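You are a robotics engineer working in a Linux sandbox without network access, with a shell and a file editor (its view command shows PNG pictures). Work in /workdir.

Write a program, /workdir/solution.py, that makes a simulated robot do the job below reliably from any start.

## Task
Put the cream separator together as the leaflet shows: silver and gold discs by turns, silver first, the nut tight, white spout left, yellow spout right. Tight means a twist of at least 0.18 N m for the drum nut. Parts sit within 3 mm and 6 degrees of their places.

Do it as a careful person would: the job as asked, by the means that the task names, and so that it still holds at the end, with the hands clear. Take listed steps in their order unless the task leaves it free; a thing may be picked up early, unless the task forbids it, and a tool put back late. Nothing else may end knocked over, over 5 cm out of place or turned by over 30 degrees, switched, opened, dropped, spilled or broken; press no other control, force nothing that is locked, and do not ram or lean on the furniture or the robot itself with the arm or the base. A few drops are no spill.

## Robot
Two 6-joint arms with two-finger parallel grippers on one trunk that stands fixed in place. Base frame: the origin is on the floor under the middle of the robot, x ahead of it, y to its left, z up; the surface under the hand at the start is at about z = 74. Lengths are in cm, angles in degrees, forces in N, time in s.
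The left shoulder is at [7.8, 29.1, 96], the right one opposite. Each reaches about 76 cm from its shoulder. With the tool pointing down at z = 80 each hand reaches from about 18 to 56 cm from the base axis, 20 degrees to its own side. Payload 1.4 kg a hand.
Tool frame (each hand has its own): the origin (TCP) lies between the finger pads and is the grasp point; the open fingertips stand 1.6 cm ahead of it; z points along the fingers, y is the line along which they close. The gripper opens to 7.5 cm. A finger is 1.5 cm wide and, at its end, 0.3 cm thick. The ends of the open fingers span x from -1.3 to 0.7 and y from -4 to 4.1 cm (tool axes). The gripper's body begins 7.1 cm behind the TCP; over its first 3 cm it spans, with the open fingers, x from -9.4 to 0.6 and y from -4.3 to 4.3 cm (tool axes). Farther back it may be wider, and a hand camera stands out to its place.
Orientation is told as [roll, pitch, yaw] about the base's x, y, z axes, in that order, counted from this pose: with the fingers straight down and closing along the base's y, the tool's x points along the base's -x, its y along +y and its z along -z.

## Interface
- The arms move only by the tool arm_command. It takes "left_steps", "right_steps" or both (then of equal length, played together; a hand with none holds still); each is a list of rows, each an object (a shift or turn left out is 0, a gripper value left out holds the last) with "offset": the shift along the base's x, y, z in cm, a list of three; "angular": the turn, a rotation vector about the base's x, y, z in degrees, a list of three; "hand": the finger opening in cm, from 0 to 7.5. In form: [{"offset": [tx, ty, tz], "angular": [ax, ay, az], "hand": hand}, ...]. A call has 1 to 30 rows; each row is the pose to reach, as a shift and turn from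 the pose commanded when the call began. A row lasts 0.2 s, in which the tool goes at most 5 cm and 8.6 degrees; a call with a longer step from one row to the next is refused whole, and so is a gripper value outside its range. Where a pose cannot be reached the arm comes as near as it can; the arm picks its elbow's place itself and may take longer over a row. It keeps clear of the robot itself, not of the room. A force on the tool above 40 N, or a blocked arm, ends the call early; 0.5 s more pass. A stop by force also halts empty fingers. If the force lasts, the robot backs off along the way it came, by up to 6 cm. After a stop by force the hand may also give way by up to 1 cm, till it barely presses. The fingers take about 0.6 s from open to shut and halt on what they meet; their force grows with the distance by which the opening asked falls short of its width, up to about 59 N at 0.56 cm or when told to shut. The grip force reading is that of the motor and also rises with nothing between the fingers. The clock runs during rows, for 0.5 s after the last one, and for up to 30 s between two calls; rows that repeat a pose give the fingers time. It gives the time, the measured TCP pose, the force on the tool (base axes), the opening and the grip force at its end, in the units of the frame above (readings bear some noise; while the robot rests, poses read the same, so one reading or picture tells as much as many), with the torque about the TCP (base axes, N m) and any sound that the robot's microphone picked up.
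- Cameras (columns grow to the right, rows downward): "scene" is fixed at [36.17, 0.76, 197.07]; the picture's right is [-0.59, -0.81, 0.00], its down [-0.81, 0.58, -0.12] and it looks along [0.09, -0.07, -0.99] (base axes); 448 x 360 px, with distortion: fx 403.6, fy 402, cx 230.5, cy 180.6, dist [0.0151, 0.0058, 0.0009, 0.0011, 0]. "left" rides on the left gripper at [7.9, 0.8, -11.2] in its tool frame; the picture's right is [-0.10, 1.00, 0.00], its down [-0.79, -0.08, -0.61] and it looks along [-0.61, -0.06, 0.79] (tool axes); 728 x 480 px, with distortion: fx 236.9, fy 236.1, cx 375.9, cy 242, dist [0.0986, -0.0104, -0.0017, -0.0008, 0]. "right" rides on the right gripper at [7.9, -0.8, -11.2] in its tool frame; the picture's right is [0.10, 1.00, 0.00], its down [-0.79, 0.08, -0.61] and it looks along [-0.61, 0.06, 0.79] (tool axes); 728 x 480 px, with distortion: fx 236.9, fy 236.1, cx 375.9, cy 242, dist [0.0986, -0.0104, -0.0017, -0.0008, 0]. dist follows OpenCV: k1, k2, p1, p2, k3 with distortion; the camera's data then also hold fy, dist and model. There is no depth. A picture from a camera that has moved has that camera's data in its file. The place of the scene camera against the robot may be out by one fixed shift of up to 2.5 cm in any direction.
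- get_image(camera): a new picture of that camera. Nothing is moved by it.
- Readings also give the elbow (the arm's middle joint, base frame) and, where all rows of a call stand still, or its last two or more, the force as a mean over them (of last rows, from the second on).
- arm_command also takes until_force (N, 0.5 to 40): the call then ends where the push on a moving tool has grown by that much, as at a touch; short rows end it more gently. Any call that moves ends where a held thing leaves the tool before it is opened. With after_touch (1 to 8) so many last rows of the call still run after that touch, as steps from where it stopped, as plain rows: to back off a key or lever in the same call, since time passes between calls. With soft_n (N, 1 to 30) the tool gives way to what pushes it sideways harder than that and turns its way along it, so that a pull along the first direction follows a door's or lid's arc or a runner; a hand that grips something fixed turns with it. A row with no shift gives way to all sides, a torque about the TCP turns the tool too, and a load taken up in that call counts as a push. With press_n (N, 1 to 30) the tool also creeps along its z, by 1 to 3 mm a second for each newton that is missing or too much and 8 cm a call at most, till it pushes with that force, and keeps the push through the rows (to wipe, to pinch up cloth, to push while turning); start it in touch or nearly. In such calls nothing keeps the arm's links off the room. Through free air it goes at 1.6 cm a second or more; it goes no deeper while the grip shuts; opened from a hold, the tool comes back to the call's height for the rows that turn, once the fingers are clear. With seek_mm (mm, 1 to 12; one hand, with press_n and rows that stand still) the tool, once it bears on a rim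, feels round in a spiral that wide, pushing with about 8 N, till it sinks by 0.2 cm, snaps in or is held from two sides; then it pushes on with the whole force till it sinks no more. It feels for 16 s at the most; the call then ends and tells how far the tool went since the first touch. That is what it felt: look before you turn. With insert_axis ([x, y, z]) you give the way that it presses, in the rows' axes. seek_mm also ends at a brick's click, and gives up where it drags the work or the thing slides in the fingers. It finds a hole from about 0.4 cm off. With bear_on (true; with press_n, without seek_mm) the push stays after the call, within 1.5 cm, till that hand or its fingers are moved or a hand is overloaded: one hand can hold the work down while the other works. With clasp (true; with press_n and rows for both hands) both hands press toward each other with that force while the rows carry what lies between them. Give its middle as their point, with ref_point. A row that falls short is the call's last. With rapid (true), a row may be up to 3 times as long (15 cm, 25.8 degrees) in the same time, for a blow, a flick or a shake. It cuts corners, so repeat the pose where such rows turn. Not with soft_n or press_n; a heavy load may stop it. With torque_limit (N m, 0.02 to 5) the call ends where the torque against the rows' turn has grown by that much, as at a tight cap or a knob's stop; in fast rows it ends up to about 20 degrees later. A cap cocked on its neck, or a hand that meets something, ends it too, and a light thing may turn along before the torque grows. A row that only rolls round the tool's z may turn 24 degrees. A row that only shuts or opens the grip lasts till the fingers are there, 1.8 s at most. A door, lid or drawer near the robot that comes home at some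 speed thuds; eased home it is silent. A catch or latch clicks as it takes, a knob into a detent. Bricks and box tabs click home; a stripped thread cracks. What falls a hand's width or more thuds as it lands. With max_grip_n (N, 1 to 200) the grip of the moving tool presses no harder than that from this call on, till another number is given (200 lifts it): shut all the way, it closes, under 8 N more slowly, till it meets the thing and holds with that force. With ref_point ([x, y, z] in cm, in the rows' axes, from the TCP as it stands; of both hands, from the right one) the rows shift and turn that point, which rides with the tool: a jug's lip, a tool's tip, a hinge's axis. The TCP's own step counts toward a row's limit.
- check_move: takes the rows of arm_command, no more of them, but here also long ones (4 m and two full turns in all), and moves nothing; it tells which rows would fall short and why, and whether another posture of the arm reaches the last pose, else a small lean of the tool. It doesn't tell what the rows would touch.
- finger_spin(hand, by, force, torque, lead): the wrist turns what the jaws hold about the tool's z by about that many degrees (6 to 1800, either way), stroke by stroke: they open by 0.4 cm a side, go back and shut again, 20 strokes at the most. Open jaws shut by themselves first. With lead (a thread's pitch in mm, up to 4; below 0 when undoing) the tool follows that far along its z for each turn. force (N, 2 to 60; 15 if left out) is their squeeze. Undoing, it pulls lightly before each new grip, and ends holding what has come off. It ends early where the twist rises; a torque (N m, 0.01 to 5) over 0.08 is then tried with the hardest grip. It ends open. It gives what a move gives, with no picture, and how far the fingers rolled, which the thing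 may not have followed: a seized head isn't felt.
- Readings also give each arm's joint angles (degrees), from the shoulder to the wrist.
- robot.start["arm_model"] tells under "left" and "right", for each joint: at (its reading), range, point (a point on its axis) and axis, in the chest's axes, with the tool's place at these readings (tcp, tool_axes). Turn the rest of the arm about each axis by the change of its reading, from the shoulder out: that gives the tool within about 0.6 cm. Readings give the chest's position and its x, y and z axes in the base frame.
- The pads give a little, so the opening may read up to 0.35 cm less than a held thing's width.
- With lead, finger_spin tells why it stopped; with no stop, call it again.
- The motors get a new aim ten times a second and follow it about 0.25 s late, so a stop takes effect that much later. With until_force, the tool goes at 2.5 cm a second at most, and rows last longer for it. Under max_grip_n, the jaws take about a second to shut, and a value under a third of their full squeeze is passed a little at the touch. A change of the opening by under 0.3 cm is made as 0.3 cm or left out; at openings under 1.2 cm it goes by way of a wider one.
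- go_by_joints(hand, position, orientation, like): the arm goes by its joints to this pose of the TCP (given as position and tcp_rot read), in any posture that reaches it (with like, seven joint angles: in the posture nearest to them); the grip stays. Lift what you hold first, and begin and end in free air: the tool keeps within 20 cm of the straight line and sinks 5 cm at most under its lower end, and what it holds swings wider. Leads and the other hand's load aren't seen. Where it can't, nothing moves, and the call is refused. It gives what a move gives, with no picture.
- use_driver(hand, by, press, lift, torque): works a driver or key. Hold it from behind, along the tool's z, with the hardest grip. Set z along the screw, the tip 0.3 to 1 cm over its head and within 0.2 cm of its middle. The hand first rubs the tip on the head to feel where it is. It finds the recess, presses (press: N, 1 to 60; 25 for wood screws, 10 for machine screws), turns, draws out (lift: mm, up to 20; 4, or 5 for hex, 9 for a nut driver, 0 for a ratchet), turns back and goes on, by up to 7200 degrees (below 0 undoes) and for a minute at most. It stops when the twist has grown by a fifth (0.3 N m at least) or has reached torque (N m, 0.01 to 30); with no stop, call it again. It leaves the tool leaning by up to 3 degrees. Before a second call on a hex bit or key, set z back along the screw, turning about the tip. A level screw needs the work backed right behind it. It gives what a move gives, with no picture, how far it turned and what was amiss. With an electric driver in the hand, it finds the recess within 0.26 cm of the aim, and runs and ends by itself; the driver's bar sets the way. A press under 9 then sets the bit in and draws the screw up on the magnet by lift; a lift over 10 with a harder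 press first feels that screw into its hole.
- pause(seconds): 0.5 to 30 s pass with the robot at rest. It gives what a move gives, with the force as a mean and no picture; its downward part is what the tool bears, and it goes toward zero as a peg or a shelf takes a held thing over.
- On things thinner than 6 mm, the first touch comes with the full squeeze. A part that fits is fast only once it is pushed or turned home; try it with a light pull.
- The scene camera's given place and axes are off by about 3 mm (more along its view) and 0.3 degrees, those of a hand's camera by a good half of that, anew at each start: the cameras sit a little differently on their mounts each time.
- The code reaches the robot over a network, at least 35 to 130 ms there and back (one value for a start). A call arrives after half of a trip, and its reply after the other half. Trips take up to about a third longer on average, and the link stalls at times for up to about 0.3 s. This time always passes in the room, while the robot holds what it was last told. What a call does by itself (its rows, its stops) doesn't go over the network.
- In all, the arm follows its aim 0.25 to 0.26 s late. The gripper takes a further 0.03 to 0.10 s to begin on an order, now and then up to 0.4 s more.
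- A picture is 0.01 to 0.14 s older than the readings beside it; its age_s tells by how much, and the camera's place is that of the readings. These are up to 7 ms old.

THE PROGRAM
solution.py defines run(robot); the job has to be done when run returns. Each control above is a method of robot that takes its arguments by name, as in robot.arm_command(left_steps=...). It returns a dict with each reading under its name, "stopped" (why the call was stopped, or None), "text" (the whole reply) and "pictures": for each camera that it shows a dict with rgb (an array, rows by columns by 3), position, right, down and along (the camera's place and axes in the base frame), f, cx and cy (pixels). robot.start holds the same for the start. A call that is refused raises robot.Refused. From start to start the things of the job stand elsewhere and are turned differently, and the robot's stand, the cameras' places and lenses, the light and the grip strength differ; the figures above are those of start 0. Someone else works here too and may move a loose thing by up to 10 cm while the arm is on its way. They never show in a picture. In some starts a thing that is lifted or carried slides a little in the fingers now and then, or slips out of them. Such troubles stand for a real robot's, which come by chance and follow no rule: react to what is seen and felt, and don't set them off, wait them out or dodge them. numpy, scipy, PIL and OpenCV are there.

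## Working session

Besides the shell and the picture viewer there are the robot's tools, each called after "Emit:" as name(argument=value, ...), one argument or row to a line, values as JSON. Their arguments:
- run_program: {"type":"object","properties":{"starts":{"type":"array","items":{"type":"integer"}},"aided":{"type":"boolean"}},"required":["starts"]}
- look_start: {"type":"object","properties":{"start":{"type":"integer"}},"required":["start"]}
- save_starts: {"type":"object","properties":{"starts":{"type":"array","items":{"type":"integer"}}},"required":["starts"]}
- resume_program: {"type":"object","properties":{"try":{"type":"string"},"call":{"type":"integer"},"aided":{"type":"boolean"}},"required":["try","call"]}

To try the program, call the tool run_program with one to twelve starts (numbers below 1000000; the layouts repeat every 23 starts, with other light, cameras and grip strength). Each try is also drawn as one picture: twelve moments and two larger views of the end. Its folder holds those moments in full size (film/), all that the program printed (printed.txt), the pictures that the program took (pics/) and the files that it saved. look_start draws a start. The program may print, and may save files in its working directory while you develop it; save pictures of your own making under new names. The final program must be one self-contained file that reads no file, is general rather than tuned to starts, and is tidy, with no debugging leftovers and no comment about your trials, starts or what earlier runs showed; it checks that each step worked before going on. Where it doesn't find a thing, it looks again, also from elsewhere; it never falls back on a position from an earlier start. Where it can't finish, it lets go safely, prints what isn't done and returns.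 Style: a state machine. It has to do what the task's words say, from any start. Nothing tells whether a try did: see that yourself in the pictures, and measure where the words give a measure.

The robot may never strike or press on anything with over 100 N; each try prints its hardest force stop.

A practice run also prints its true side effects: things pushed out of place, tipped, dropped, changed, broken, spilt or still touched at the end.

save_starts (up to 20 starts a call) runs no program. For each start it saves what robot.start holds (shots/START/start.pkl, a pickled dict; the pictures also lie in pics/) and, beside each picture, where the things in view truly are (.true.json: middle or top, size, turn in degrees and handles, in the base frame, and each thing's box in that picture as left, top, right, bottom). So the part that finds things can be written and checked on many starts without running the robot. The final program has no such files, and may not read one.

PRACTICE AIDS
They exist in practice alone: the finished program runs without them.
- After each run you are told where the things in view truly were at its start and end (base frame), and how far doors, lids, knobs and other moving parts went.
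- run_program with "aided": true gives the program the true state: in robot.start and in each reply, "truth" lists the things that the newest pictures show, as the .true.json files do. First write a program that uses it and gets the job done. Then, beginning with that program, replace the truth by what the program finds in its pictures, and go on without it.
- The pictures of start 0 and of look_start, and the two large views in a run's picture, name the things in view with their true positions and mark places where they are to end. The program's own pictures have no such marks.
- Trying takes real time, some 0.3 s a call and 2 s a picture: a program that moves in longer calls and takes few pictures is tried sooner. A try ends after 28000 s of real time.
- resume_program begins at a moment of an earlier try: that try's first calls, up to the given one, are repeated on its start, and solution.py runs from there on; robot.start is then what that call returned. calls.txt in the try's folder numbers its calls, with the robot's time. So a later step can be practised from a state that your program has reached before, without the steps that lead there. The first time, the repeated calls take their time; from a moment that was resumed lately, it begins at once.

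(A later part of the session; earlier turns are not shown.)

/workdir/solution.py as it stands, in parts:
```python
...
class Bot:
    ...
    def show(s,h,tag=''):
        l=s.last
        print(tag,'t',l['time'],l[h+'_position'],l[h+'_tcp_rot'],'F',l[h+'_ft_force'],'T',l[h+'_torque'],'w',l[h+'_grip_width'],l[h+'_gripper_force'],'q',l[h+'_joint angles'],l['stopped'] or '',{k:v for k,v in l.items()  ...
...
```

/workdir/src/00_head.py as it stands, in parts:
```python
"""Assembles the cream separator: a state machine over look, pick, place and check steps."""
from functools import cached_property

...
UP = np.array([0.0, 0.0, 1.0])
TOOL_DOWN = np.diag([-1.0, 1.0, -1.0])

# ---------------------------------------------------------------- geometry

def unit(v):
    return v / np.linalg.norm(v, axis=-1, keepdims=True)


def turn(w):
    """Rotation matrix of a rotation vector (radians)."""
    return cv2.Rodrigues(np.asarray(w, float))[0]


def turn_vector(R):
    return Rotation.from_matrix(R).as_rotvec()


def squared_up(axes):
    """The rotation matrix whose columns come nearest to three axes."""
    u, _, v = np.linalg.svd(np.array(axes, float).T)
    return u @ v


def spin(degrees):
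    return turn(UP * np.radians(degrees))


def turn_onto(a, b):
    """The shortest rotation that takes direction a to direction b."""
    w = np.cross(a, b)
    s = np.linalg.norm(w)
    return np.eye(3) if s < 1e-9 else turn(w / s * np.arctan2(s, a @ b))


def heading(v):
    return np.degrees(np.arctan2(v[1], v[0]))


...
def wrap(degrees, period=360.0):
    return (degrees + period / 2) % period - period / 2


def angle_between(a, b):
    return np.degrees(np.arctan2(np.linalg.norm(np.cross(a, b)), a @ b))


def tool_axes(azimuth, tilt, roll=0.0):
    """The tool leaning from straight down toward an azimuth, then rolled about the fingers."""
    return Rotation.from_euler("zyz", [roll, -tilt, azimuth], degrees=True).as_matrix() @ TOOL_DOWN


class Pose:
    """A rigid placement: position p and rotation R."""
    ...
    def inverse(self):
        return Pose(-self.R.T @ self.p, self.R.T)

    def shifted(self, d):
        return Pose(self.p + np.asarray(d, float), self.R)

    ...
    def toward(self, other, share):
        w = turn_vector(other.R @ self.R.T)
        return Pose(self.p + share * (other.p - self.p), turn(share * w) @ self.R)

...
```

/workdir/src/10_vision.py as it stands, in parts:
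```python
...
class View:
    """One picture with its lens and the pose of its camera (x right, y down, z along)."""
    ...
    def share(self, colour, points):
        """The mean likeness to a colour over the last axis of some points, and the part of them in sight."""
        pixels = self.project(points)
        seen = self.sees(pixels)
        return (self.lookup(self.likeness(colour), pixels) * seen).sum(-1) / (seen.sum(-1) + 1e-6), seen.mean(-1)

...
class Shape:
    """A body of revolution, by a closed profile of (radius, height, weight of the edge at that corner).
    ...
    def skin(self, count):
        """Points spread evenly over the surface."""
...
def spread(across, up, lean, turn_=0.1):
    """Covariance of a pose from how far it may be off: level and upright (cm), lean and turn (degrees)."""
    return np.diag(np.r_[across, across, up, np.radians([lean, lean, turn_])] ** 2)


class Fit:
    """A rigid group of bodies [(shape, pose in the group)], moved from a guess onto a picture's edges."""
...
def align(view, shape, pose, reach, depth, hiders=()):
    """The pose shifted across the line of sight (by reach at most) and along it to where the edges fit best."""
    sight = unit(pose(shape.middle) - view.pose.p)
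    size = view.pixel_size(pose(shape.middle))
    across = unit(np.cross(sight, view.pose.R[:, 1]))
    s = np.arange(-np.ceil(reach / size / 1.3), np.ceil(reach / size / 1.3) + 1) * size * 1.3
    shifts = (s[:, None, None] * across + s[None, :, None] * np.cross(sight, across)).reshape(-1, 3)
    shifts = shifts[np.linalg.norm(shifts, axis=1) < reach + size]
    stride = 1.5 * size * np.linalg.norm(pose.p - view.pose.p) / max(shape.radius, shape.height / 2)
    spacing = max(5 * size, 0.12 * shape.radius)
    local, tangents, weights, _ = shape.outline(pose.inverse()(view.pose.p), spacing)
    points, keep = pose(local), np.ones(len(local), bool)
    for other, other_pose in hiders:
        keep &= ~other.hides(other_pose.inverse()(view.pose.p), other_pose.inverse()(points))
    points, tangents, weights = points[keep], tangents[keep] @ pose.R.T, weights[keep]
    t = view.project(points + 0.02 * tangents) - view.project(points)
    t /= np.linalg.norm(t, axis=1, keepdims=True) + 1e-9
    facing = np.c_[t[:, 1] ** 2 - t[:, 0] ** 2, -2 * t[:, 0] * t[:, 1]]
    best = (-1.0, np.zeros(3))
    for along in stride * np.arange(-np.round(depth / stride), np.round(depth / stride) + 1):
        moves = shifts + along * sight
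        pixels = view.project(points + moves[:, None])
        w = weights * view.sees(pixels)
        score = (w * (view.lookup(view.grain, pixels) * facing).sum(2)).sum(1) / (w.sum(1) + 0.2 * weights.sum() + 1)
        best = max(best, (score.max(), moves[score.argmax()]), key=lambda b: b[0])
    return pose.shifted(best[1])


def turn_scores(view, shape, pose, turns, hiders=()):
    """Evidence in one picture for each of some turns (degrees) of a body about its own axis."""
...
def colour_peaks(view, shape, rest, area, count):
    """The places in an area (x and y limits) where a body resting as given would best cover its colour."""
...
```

View /workdir/tmp/a.png

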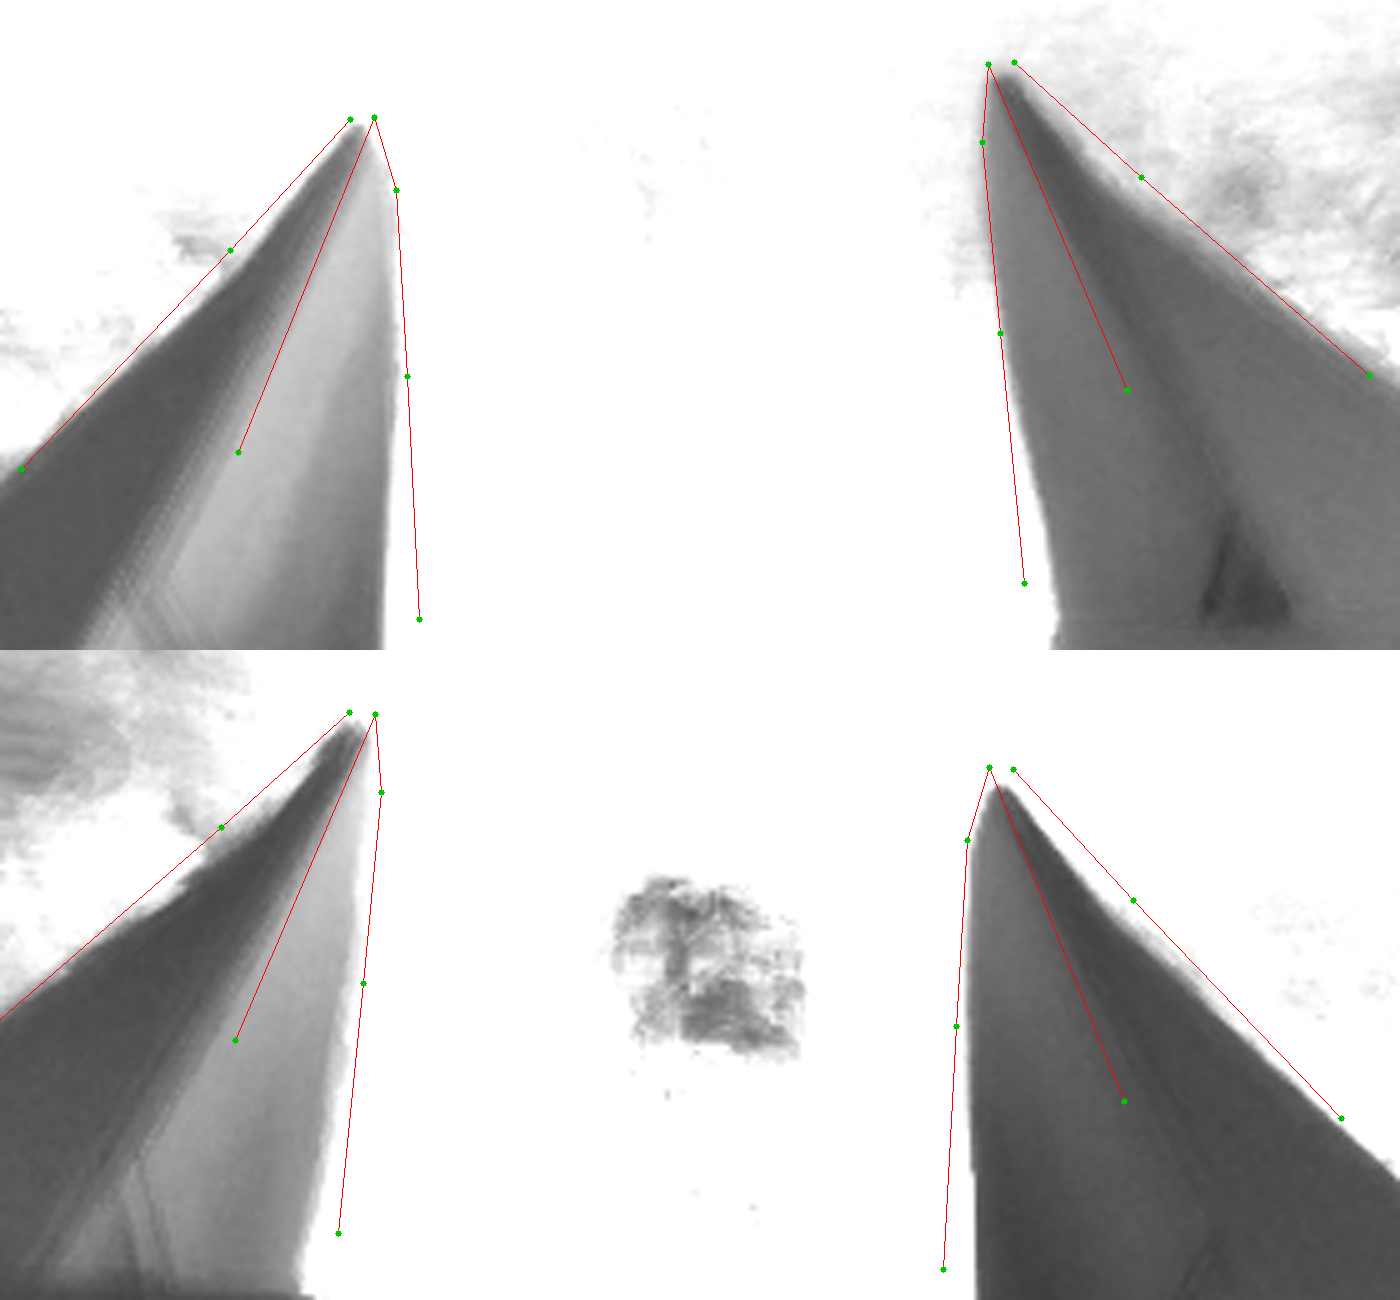

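View /workdir/tmp/b.png

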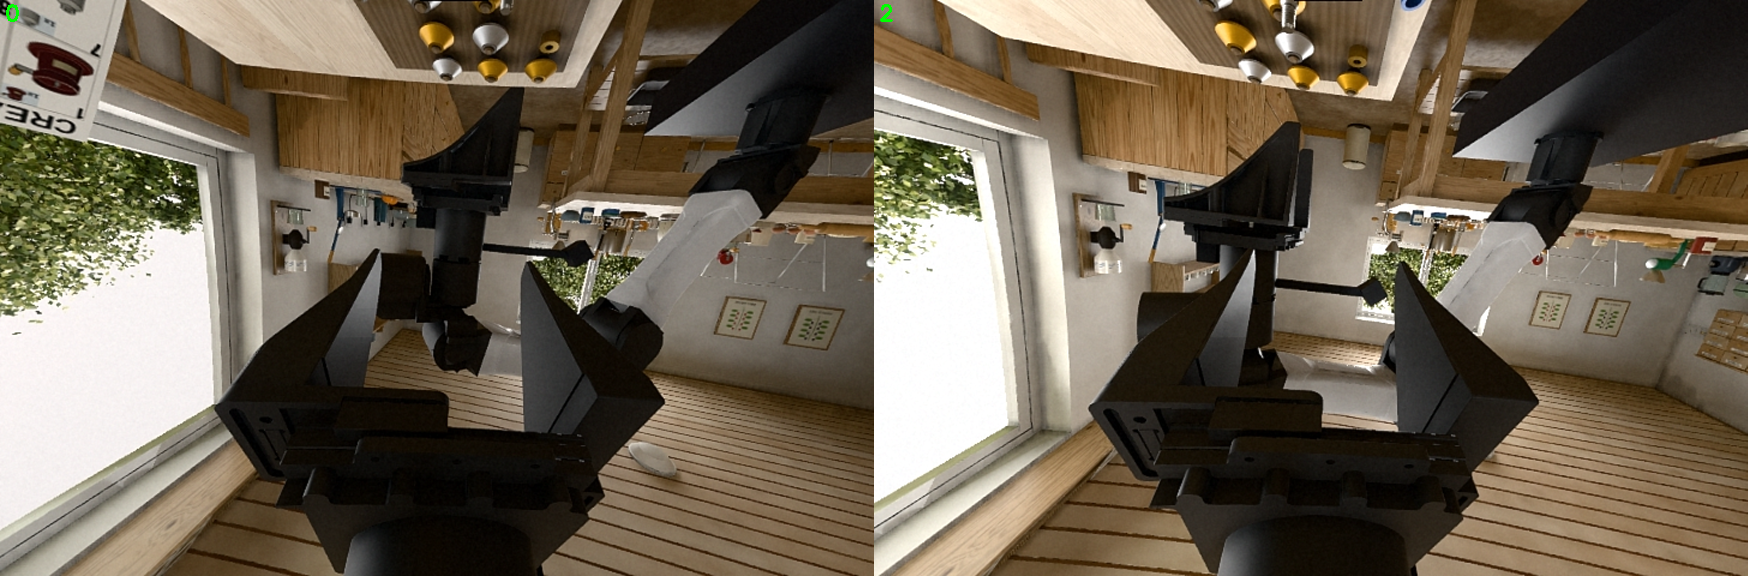

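```bash
cd /workdir; cat > src/30_arm.py <<'E'


# ---------------------------------------------------------------- the arms

PLAY = np.radians([0.2, 0.4, 0.5, 0.7, 0.7, 0.8])    # how far friction leaves each joint behind its command
MARGINS = np.radians([[5, 5], [5, 5], [20, 5], [3, 3], [12, 12], [4, 4]])
FINGER_LINES = [[(0.65, 3.98, 1.45), (0.7, 4.52, -0.7), (0.7, 5.55, -3.9)],
                [(-0.4, 3.83, 1.55), (-2.2, 3.88, 0.0), (-3.6, 4.12, -1.2)]]
FINGERS = Shape([(0, 0, 0), (0.01, 0, 0), (0, 0.01, 0)], lines=[
    (np.multiply(a, (1, side, 1)), np.multiply(b, (1, side, 1)), 1.0)
    for line in FINGER_LINES for a, b in zip(line, line[1:]) for side in (-1, 1)])
# Balls (x, z, radius) that make up a finger, and (x, y, z, radius) for the rest of the hand, in tool axes.
FINGER_BALLS = np.array([(0.55, 1.45, .15), (-0.3, 1.45, .15), (0.5, 0.5, .25), (-1.3, 0.5, .25), (0.3, -0.7, .4), (-1.3, -0.7, .4),
                         (-2.7, -0.8, .4), (0, -2.2, .65), (-2, -2.2, .65), (-4.1, -2.3, .65), (-0.3, -4, 1), (-2.4, -4, 1),
                         (-4.5, -4, 1), (-6.6, -4.3, 1), (-0.5, -6, 1.2), (-3, -6, 1.2), (-5.6, -6, 1.2), (-8.4, -5.4, 1.2)])
HAND_BALLS = np.array([(x, y, -8.6, 1.7) for x in (-1, -4.4, -7.8) for y in (-3.3, 0, 3.3)]
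                      + [(-4.4, 0, -12, 3.3), (-4.4, 0, -16.7, 3.6), (1.5, 0, -12.2, 0.9), (4, 0, -12.2, 0.9),
                         (6.2, 0, -12.2, 1.1), (8.6, 0, -12.1, 2.3)])


def turn_between(a, b, axis):
    """The angle about an axis from one vector to another."""
    return np.arctan2(axis @ cross(a, b), a @ b - (a @ axis) * (b @ axis))


class Arm:
    """One arm: its kinematics, how the true hand differs from the readings, and its motions."""

    def __init__(self, robot, hand):
        self.robot, self.hand = robot, hand
        self.side = 1 if hand == "left" else -1
        start, model = robot.start, robot.start["arm_model"][hand]
        chest = Pose(start["chest position"], squared_up(start["chest axes"]))
        used = [i for i, (low, high) in enumerate(model["range"]) if high > low]
        self.home = np.radians(model["at"])[used]
        self.limits = np.radians(model["range"])[used] + MARGINS * [1, -1]
        self.points = chest(np.array(model["point"])[used])
        self.axes = unit(np.array(model["axis"])[used]) @ chest.R.T
        self.home_tool = chest * Pose(model["tcp"], squared_up(model["tool_axes"]))
        self.wrist = self.points[5] + self.axes[5] * ((self.points[4] - self.points[5]) @ self.axes[5])
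        self.offsets, self.flex = np.zeros(6), np.zeros(6)
        self.q = self.sent = self.joints(self.read_pose(start))
        self.sag = np.zeros(6)
        self.opening = self.asked_opening = start[hand + "_grip_width"]
        self.given_mount = self.mount = self.read_pose(start).inverse() * View(start["pictures"][hand]).pose
        self.load = None

    # ---- kinematics

    def chain(self, q):
        """The tool's pose, and each joint's point and axis, at some joint angles."""
        moved, points, axes = Pose(), [], []
        for point, axis, angle in zip(self.points, self.axes, q - self.home):
            points.append(moved(point))
            axes.append(moved.R @ axis)
            R = turn(axis * angle)
            moved = moved * Pose(point - R @ point, R)
        return moved * self.home_tool, np.array(points), np.array(axes)

    def joints(self, pose):
        """The joint angles that give a tool pose, or None beyond the arm's length."""
        (p1, p2, p3, p4, _, _), (a1, a2, _, _, a5, a6) = self.points, self.axes
        motion = pose * self.home_tool.inverse()
        d1 = turn_between(self.wrist - p1, motion(self.wrist) - p1, a1)
        back = turn(-a1 * d1)
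        R = back @ motion.R
        sense = np.sign(a2 @ cross(a5, a6))
        d5 = np.arcsin(np.clip(sense * a2 @ R @ a6, -1, 1)) - np.arcsin(sense * a2 @ a6)
        pitch = turn_between(turn(a5 * d5) @ a6, R @ a6, a2)
        d6 = turn_between(a5, (turn(a2 * pitch) @ turn(a5 * d5)).T @ R @ a5, a6)
        reach = back @ (motion(self.wrist) - p1) + p1 - turn(a2 * pitch) @ (self.wrist - p4) - p2
        upper, fore = p3 - p2, p4 - p3
        bend = (reach @ reach - upper @ upper - fore @ fore) / (2 * np.sqrt((upper @ upper) * (fore @ fore)))
        if abs(bend) > 1:
            return None
        bent = turn_between(upper, fore, a2)
        d3 = np.sign(bent) * np.arccos(bend) - bent
        d2 = turn_between(upper + turn(a2 * d3) @ fore, reach, a2)
        return wrap(self.home + [d1, d2, d3, pitch - d2 - d3, d5, d6], 2 * np.pi)

    def weight_torques(self, q):
        """About how hard the arm's own weight turns each joint (N m)."""
        tool, points, axes = self.chain(q)
        masses = ((1, 10, (points[1] + points[2]) / 2), (2, 8, (points[2] + points[3]) / 2), (3, 5, points[4]),
                  (5, 8, tool((-4.4, 0, -9))))
        return sum((np.arange(6) <= last) * np.cross(points - centre, axes)[:, 2] * -weight / 100 for last, weight, centre in masses)

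    def bent(self, q):
        """The true joint angles at some readings."""
        return q + self.offsets + self.flex * self.weight_torques(q)

    def pose_at(self, q):
        return self.chain(self.bent(q))[0]

    @property
    def pose(self):
        return self.pose_at(self.q)

    def solve(self, pose, slack=0.0):
        """The readings at which the tool truly has a pose, or None if it can't get there."""
        true = self.joints(pose)
        if true is None:
            return None
        q = true - self.offsets
        q = q - self.flex * self.weight_torques(q)
        return q if self.room(q) > -slack else None

    def room(self, q):
        """Degrees to the nearest joint limit."""
        return np.degrees(min((q - self.limits[:, 0]).min(), (self.limits[:, 1] - q).min()))

    def outward(self, point):
        return heading(np.asarray(point) - self.points[0])

    def balls(self, q, opening):
        """Centres and radii of balls that cover the fingers, the hand and the forearm."""
        tool, points, _ = self.chain(self.bent(q))
        x, z, r = FINGER_BALLS.T
        hand = np.vstack([np.c_[x, side * (opening / 2 + r), z, r] for side in (-1, 1)] + [HAND_BALLS])
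        links = np.vstack([np.linspace(points[2], points[3], 5), points[4]])
        return np.vstack([np.c_[tool(hand[:, :3]), hand[:, 3]], np.c_[links, np.full(6, 4.0)]])

    # ---- motion

    def read_pose(self, reply):
        R = Rotation.from_euler("xyz", reply[self.hand + "_tcp_rot"], degrees=True).as_matrix()
        return Pose(reply[self.hand + "_position"], R @ TOOL_DOWN)

    def read(self, reply):
        """Takes in a reply, and with it learns how far the joints hang from their commands."""
        before, self.q = self.q, self.joints(self.read_pose(reply))
        self.opening = reply[self.hand + "_grip_width"]
        self.force = np.array(reply[self.hand + "_ft_force"])
        if reply.get("stopped") or any("out of reach" in key for key in reply):
            self.sent = self.q - self.sag
        lag = self.q - self.sent
        moved = abs(self.q - before) > np.radians(0.15)
        self.sag = np.where(moved, lag + PLAY * np.sign(self.q - before), np.clip(self.sag, lag - PLAY, lag + PLAY))
        return reply

    def send(self, path, opening=None, hold=0, **options):
        """Plays a path of commanded joint angles. Returns the last reply."""
        path = list(path) + [path[-1]] * hold
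        for first in range(0, len(path), 30):
            origin, rows = self.chain(self.sent)[0], []
            for q in path[first:first + 30]:
                pose = self.chain(q)[0]
                rows.append({"offset": (pose.p - origin.p).tolist(), "angular": np.degrees(turn_vector(pose.R @ origin.R.T)).tolist()})
                if opening is not None:
                    rows[-1]["hand"] = self.asked_opening = float(opening)
            reply = self.robot.arm_command(**{self.hand + "_steps": rows}, **options)
            self.sent = path[first:first + 30][-1]
            if self.read(reply).get("stopped"):
                break
        return reply

    def steps(self, a, b, stride):
        """Joint angles from a (left out) to b, so close that the tool goes a stride (cm) at most in each step."""
        poses = [self.chain(q)[0] for q in np.linspace(a, b, 7)]
        longest = max(max(np.linalg.norm(p.p - o.p) / stride, np.degrees(np.linalg.norm(turn_vector(p.R @ o.R.T))) / (2 * stride))
                      for p, o in zip(poses, poses[1:]))
        return list(np.linspace(a, b, int(np.ceil(6 * longest + 1e-6)) + 1)[1:])

    def follow(self, goals, stride=3.0, hold=0, **options):
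        """Goes through some readings; the commands lead by the sag and the friction of each joint."""
        path, at, last = [], self.q, self.sent
        for goal in goals:
            way = goal - at
            lead = np.clip(way / np.radians(0.1), -1, 1)
            command = np.where(abs(way) > np.radians(0.03), goal - self.sag + PLAY * lead, last)
            path += self.steps(last, command, stride)
            at, last = goal, command
        return self.send(path, hold=hold, **options)

    def line(self, pose, start=None):
        """Readings along the straight way to a pose; None if a part of it is out of reach."""
        start = start or self.pose
        size = max(np.linalg.norm(pose.p - start.p) / 2.5, np.degrees(np.linalg.norm(turn_vector(pose.R @ start.R.T))) / 8)
        goals = [self.solve(start.toward(pose, share), 2.5) for share in np.linspace(0, 1, int(size) + 2)[1:]]
        return None if any(q is None for q in goals) else goals

    def glide(self, pose, stride=1.5, **options):
        goals = self.line(pose)
        if goals is None:
            raise Trouble(f"the {self.hand} arm can't reach {np.round(pose.p, 1)}")
        return self.follow(goals, stride, **options)

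    def grip(self, opening, force=200):
        self.send([self.sent], opening, hold=1, max_grip_n=force)

    def look(self):
        """A picture, with the camera placed as well as the arm knows it."""
        view = View(self.robot.get_image(camera=self.hand)["pictures"][self.hand], self.hand, self.opening)
        view.arm, view.q = self, self.joints(view.pose * self.given_mount.inverse())
        view.tool = self.pose_at(view.q)
        view.pose = view.tool * self.mount
        return view

    def find_fingers(self, views):
        """Sets the camera's place on the hand from the open fingers in some pictures."""
        blend = copy.copy(views[0])
        blend.tone = np.percentile([np.minimum(v.tone, 0.6) for v in views], 70, axis=0).astype(np.float32)
        blend.free, blend.pose = np.ones_like(blend.free), self.given_mount
        fit = Fit(blend, [(FINGERS, Pose())], Pose(), spread(0.2, 0.2, 0.1), turned=True, blurs=(4, 3, 2, 1.3, 1, 1))
        if fit.match > 0.5:
            self.mount = fit.pose.inverse() * self.given_mount
        return fit
E
python3 - <<'E'
s=open('/workdir/src/00_head.py').read()
s=s.replace('from functools','import copy\nfrom functools',1)
s=s.replace('''# ---------------------------------------------------------------- geometry
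''','''class Trouble(Exception):
    """A step did not go as planned."""


# ---------------------------------------------------------------- geometry
''')
s=s.replace('''def turn(w):''','''def cross(a, b):
    return np.array([a[1] * b[2] - a[2] * b[1], a[2] * b[0] - a[0] * b[2], a[0] * b[1] - a[1] * b[0]])


def turn(w):''')
s=s.replace("    w = np.cross(a, b)\n","    w = cross(a, b)\n").replace("np.linalg.norm(np.cross(a, b)), a @ b","np.linalg.norm(cross(a, b)), a @ b")
open('/workdir/src/00_head.py','w').write(s)
E
cat > src/40_survey.py <<'E'


# ---------------------------------------------------------------- finding the parts, and calibrating the arms on them

class Thing:
    """A part and where it is believed to be."""

    def __init__(self, kind, pose):
        self.kind, self.shape, self.pose = kind, SHAPES[kind], pose
        self.sightings = []

    @property
    def body(self):
        return self.shape, self.pose

    def overlaps(self, shape, pose):
        """Whether another body would stand in the same place."""
        return np.linalg.norm((pose(shape.middle) - self.pose(self.shape.middle))[:2]) < 0.8 * (shape.radius + self.shape.radius)


class Sighting:
    """A part's pose as one picture shows it, kept in the camera's frame."""

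    def __init__(self, kind, fit):
        self.kind, self.view = kind, fit.view
        self.local = fit.view.pose.inverse() * fit.pose
        axes = np.kron(np.eye(2), fit.view.pose.R)
        self.information = axes.T @ fit.information @ axes
        self.worth = (fit.match - 0.35) * np.sqrt(fit.weight)

    @property
    def pose(self):
        return self.view.pose * self.local


def hiders_of(view, pose, things):
    """The bodies that may stand between the camera and a place."""
    sight = pose.p - view.pose.p
    near = []
    for thing in things:
        to = thing.pose(thing.shape.middle) - view.pose.p
        nearest = to - sight * np.clip(to @ sight / (sight @ sight), 0, 1)
        if np.linalg.norm(nearest) < thing.shape.radius + thing.shape.height / 2 + 5:
            near.append(thing.body)
    return near


def convincing(fit, shape, least=0.45):
    colour = fit.view.share(shape.colour, fit.pose(shape.skin(60)))[0]
    return fit.match > least and fit.weight > 12 and fit.shown > 0.4 and colour > 0.3


def detect(view, kind, known, rough=False, rests=None, area=WORK_AREA):
    """Sightings of one kind of part in a picture, apart from the places of known things."""
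    shape, found = SHAPES[kind], []
    for rest in rests or [Pose(UP * REST[kind])]:
        peaks = colour_peaks(view, shape, rest, area, 40)
        peaks = [p for p in peaks if not any(t.overlaps(shape, p) for t in known)]
        for guess in peaks[:COUNTS[kind] + (2 if rough else 6)]:
            hiders = hiders_of(view, guess, known)
            guess, score = align(view, shape, guess, 0.7 + 0.15 * shape.radius, 2.5 if rough else 1.0, hiders)
            if score < 0.1:
                continue
            fits = [Fit(view, [(shape, Pose())], guess, spread(1.5, 1.5, 6), hiders, blurs=blurs)
                    for blurs in ((2, 1.3, 0.9, 0.8), (5, 3.5, 2.5, 1.8, 1.3, 0.9, 0.8))]
            fit = max(fits, key=lambda f: f.match)
            if convincing(fit, shape) and abs(fit.pose.p[2] - rest.p[2]) < (3.5 if rough else 1.5):
                found.append(Sighting(kind, fit))
    return found


def gather(sightings, known=(), reach=4.0):
    """Groups sightings into things; of those that claim one place or exceed their number, the best seen stay."""
    groups = []
    for s in sorted(sightings, key=lambda s: -s.worth):
        near = [t for t in groups if t.kind == s.kind and np.linalg.norm(t.pose.p - s.pose.p) < reach]
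        if not near:
            near = [Thing(s.kind, s.pose)]
            groups += near
        if all(other.view is not s.view for other in near[0].sightings):
            near[0].sightings.append(s)
    things = list(known)
    for t in sorted(groups, key=lambda t: -sum(s.worth for s in t.sightings)):
        if sum(o.kind == t.kind for o in things) < COUNTS[t.kind] and not any(o.overlaps(*t.body) for o in things):
            things.append(t)
    return things[len(known):]


ARM_DOUBT = np.r_[np.radians([1.0, 3, 3, 3, 1.5, 2]), np.radians([1e-3, 0.15, 0.2, 0.4, 1e-3, 1e-3]), [0.04] * 3, np.radians([0.2] * 3)]
VIEW_DOUBT = np.r_[[0.08] * 3, np.radians([0.15] * 3)]


def calibrate(arms, views, things, rounds=6):
    """Finds the joints' offsets and flex, and the things' poses, so that all sightings agree."""
    first_view, first_thing = 18 * len(arms), 18 * len(arms) + 6 * len(views)
    x = np.zeros(first_thing + 6 * len(things))
    mounts = [arm.mount for arm in arms]
    for i, arm in enumerate(arms):
        x[18 * i:18 * i + 12] = np.r_[arm.offsets, arm.flex]
    for step in range(rounds + 1):
        slopes = {}
        for i, arm in enumerate(arms):
            arm.offsets, arm.flex, shift, twist = np.split(x[18 * i:18 * i + 18].copy(), [6, 12, 15])
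            arm.mount = Pose(mounts[i].p + shift, turn(twist) @ mounts[i].R)
        for j, view in enumerate(views):
            tool, points, axes = view.arm.chain(view.arm.bent(view.q))
            own = first_view + 6 * j + np.arange(6)
            camera = tool * view.arm.mount
            view.pose = Pose(camera.p + x[own[:3]], turn(x[own[3:]]) @ camera.R)
            by_joint = np.vstack([np.cross(axes, camera.p - points).T, axes.T])
            slopes[view] = (np.hstack([by_joint, by_joint * view.arm.weight_torques(view.q), np.kron(np.eye(2), tool.R), np.eye(6)]),
                            np.r_[18 * arms.index(view.arm) + np.arange(18), own])
        if step == rounds:
            return
        prior = np.r_[np.tile(ARM_DOUBT, len(arms)), np.tile(VIEW_DOUBT, len(views)), np.ones(6 * len(things))] ** -2.0
        H, pull = np.diag(prior), -prior * x
        for k, thing in enumerate(things):
            own = first_thing + 6 * k + np.arange(6)
            off = np.r_[0, 0, thing.pose.p[2] - REST[thing.kind], cross(UP, thing.pose.axis)]
            strange = (off[2] / 0.15) ** 2 + (off[3:] @ off[3:]) / np.radians(1.5) ** 2
            firm = np.r_[0.01, 0.01, 0.06 ** -2, [np.radians(0.5) ** -2] * 3] / (1 + strange * step / 3) ** 2
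            H[own, own], pull[own] = firm + 0.01, -firm * off
            for s in thing.sightings:
                seen, (camera_slope, columns) = s.pose, slopes[s.view]
                axes = np.kron(np.eye(2), s.view.pose.R)
                W = axes @ s.information @ axes.T
                miss = np.r_[thing.pose.p - seen.p, cross(seen.axis, thing.pose.axis)]
                lever = np.block([[np.eye(3), np.cross(seen.p - s.view.pose.p, np.eye(3))], [np.zeros((3, 3)), np.eye(3)]])
                J, columns = np.hstack([-lever @ camera_slope, np.eye(6)]), np.r_[columns, own]
                W = W / (1 + miss @ W @ miss / (12 if step else 3000))
                H[np.ix_(columns, columns)] += J.T @ W @ J
                pull[columns] -= J.T @ W @ miss
        change = np.linalg.solve(H, pull)
        x[:first_thing] += change[:first_thing]
        for thing, d in zip(things, change[first_thing:].reshape(-1, 6)):
            thing.pose = Pose(thing.pose.p + d[:3], turn(d[3:]) @ thing.pose.R)


def refit(view, thing, others, doubt, reach=0.0):
    """A known thing fitted anew in a picture, or None where the picture doesn't show it."""
    middle = thing.pose(thing.shape.middle)
    if view.share(thing.shape.colour, thing.pose(thing.shape.skin(30)))[1] < 0.4:
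        return None
    hiders = hiders_of(view, thing.pose, [t for t in others if t is not thing])
    guess = align(view, thing.shape, thing.pose, reach, reach, hiders)[0] if reach else thing.pose
    fit = Fit(view, [(thing.shape, Pose())], guess, doubt, hiders)
    return fit if convincing(fit, thing.shape, 0.4) and np.linalg.norm(middle - view.pose.p) < 32 + 4 * thing.shape.radius else None


def find_turn(views, thing, others):
    """Turns a thing about its axis to where its spout, crank or marks show. Returns how clear that is."""
    turns = np.arange(0, thing.shape.period, 3.0)
    scores = sum(turn_scores(view, thing.shape, pose, turns, hiders_of(view, pose, [t for t in others if t is not thing]))
                 for view, pose in views)
    best = turns[scores.argmax()]
    thing.pose = thing.pose * Pose(R=spin(best))
    return scores.max() - scores[abs(wrap(turns - best, thing.shape.period)) > 15].max()


def work_out(arms, views):
    """All parts that some pictures show; the arms are calibrated on the way."""
    plain = ("gold", "silver", "neck", "hood", "yellow", "chamber", "float", "plug", "stand")
    sightings = [s for view in views for kind in plain for s in detect(view, kind, (), rough=True)]
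    for reach in (4.0, 2.0):
        things = gather(sightings, reach=reach)
        calibrate(arms, views, things)
    things = [t for t in things if len(t.sightings) > 1]
    for kind in SHAPES:
        if sum(t.kind == kind for t in things) < COUNTS[kind]:
            things += gather([s for view in views for s in detect(view, kind, things)], things, 2.0)
    for _ in range(2):
        for thing in things:
            fits = [refit(view, thing, things, spread(0.5, 0.5, 2)) for view in views]
            thing.sightings = [Sighting(thing.kind, fit) for fit in fits if fit]
        calibrate(arms, views, things, 4)
    for thing in things:
        if thing.shape.lines and thing.sightings:
            find_turn([(s.view, Pose(s.pose.p, thing.pose.R)) for s in thing.sightings], thing, things)
    return [t for t in things if t.sightings]
E
python3 - <<'E'
s=open('/workdir/src/10_vision.py').read()
s=s.replace("    return pose.shifted(best[1])\n","    return pose.shifted(best[1]), best[0]\n")
s=s.replace('"""The pose shifted across the line of sight (by reach at most) and along it to where the edges fit best."""','"""The pose shifted across the line of sight and along it to where the edges fit best, and that score."""')
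open('/workdir/src/10_vision.py','w').write(s)
E
cat > dev/rec.py <<'E'


import pickle, time, os
np.set_printoptions(suppress=True, linewidth=200, precision=2)
class Rec:
    """dev only: records calls and pictures"""
    def __init__(s, robot):
        s.r=robot; s.start=robot.start; s.Refused=robot.Refused; s.log=[]; s.pics=[]; s.last=robot.start; s.truth=[robot.start.get('truth')]
    def __getattr__(s, name):
        def f(**k):
            r=getattr(s.r,name)(**k)
            if 'left_position' in r: s.last=r
            s.log.append((name,k,{a:b for a,b in r.items() if a!='pictures'}))
            if name=='get_image': s.pics.append(dict(cam=k['camera'],pic=r['pictures'][k['camera']],truth=r.get('truth'),call=len(s.log),read={a:b for a,b in s.last.items() if a not in('pictures','truth')}))
            return r
        return f
    def save(s, **more):
        pickle.dump(dict(log=s.log,pics=s.pics,start=s.start,**more),open('data.pkl','wb'))
E
cat > dev/s1.py <<'E'
SURVEY=[((34,22,100),5,0,0),((36,36,98),5,0,0),((40,40,96),15,0,50),((48,40,96),25,0,0),((52,26,93),30,0,-35),((44,24,92),10,0,-60),((50,14,94),30,0,25),((38,2,98),20,0,0),((42,-4,97),40,15,-25)]
SURVEY_R=[((34,-26,100),5,0,0),((36,-46,98),10,0,0),((44,-52,96),25,0,-45),((54,-48,96),35,0,0),((58,-32,92),35,0,35),((46,-30,94),10,0,60),((50,-14,96),30,0,-25),((38,-8,100),15,0,0),((42,0,97),40,-15,25)]
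def run(robot):
    robot=Rec(robot)
    arms=[Arm(robot,h) for h in('left','right')];views=[]
    arms[1].follow([arms[1].solve(Pose((28,-40,103),tool_axes(-25,5)))])
    for a,S in zip(arms,(SURVEY,SURVEY_R)):
        for p,t,da,ro in S:
            q=a.solve(Pose(p,tool_axes(a.outward(p)+da,t,ro)))
            if q is None: print('skip',p);continue
            a.follow([q],hold=3);views.append(a.look())
            print(np.degrees(a.q-q),np.degrees(a.sag)) if a.hand=='left' and 0 else 0
        a.follow([a.solve(Pose((28,40*a.side,103),tool_axes(25*a.side,5)))])
    robot.save()
E
cat > dev/mk.sh <<'E'
#!/bin/bash
cat /workdir/src/*.py /workdir/dev/rec.py "$@" > /workdir/solution.py
E
cat > tmp/k2.py <<'E'
exec(open('dev/lib.py').read())
class R: start=pickle.load(open('shots/0/start.pkl','rb'))
for h in('left','right'):
    a=Arm(R,h);print(np.degrees(a.q),R.start[h+'_joint angles']);E=[]
    for i in range(200):
        q=np.random.uniform(a.limits[:,0]*.5+a.home*.5,a.limits[:,1]*.5+a.home*.5);P=a.chain(q)[0];q2=a.joints(P);E.append(np.r_[np.linalg.norm(a.chain(q2)[0].p-P.p),np.degrees(abs(q2-q).max())])
    print(np.max(E,0),a.weight_torques(a.q))
t=time.time();[a.solve(a.pose) for i in range(100)];print(time.time()-t)
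for z in(78,86,90,94,96,100,105,110,116):
    print(z,[next((t for t in range(0,80,2) if a.solve(Pose((6+r,-30,z),tool_axes(0,t))) is not None),None) for r in range(30,70,2)])
E
python3 tmp/k2.py; dev/mk.sh dev/s1.py
```

```text
[27.61 10.36 84.37 84.79 90.58 27.13] [27.6, 10.4, 0.0, 84.3, 84.8, 90.6, 27.1]
[  0.   180.04] [ 0.    5.68  4.45  0.21 -0.01  0.  ]
[41.72 13.07 80.99 85.49 90.25 41.11] [41.8, 13.0, 0.0, 81.0, 85.5, 90.3, 41.2]
[0.   0.04] [ 0.    5.99  4.44  0.21 -0.   -0.  ]
0.06081676483154297
78 [0, 0, 0, 0, 0, 0, 0, 0, 0, 0, 4, 8, 14, 18, 22, 28, 32, 38, 42, 48]
86 [0, 0, 0, 0, 0, 0, 0, 0, 0, 4, 8, 12, 18, 22, 26, 30, 36, 40, 46, 50]
90 [0, 0, 0, 0, 0, 0, 0, 0, 4, 6, 12, 16, 20, 24, 30, 34, 38, 42, 48, 52]
94 [0, 0, 0, 0, 0, 0, 2, 4, 8, 12, 16, 20, 24, 28, 32, 38, 42, 46, 50, 56]
96 [0, 0, 0, 0, 0, 2, 4, 8, 10, 14, 18, 22, 26, 30, 34, 38, 44, 48, 52, 56]
100 [0, 0, 2, 4, 6, 8, 10, 12, 16, 18, 22, 26, 30, 36, 40, 44, 48, 52, 56, 60]
105 [10, 10, 12, 12, 14, 16, 18, 20, 24, 26, 30, 34, 38, 42, 46, 50, 54, 58, 62, 66]
110 [20, 20, 22, 22, 24, 26, 28, 30, 32, 34, 38, 42, 46, 48, 52, 56, 60, 64, 68, 72]
116 [32, 32, 34, 34, 36, 36, 38, 40, 42, 46, 48, 52, 56, 58, 62, 66, 68, 72, 76, None]
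```

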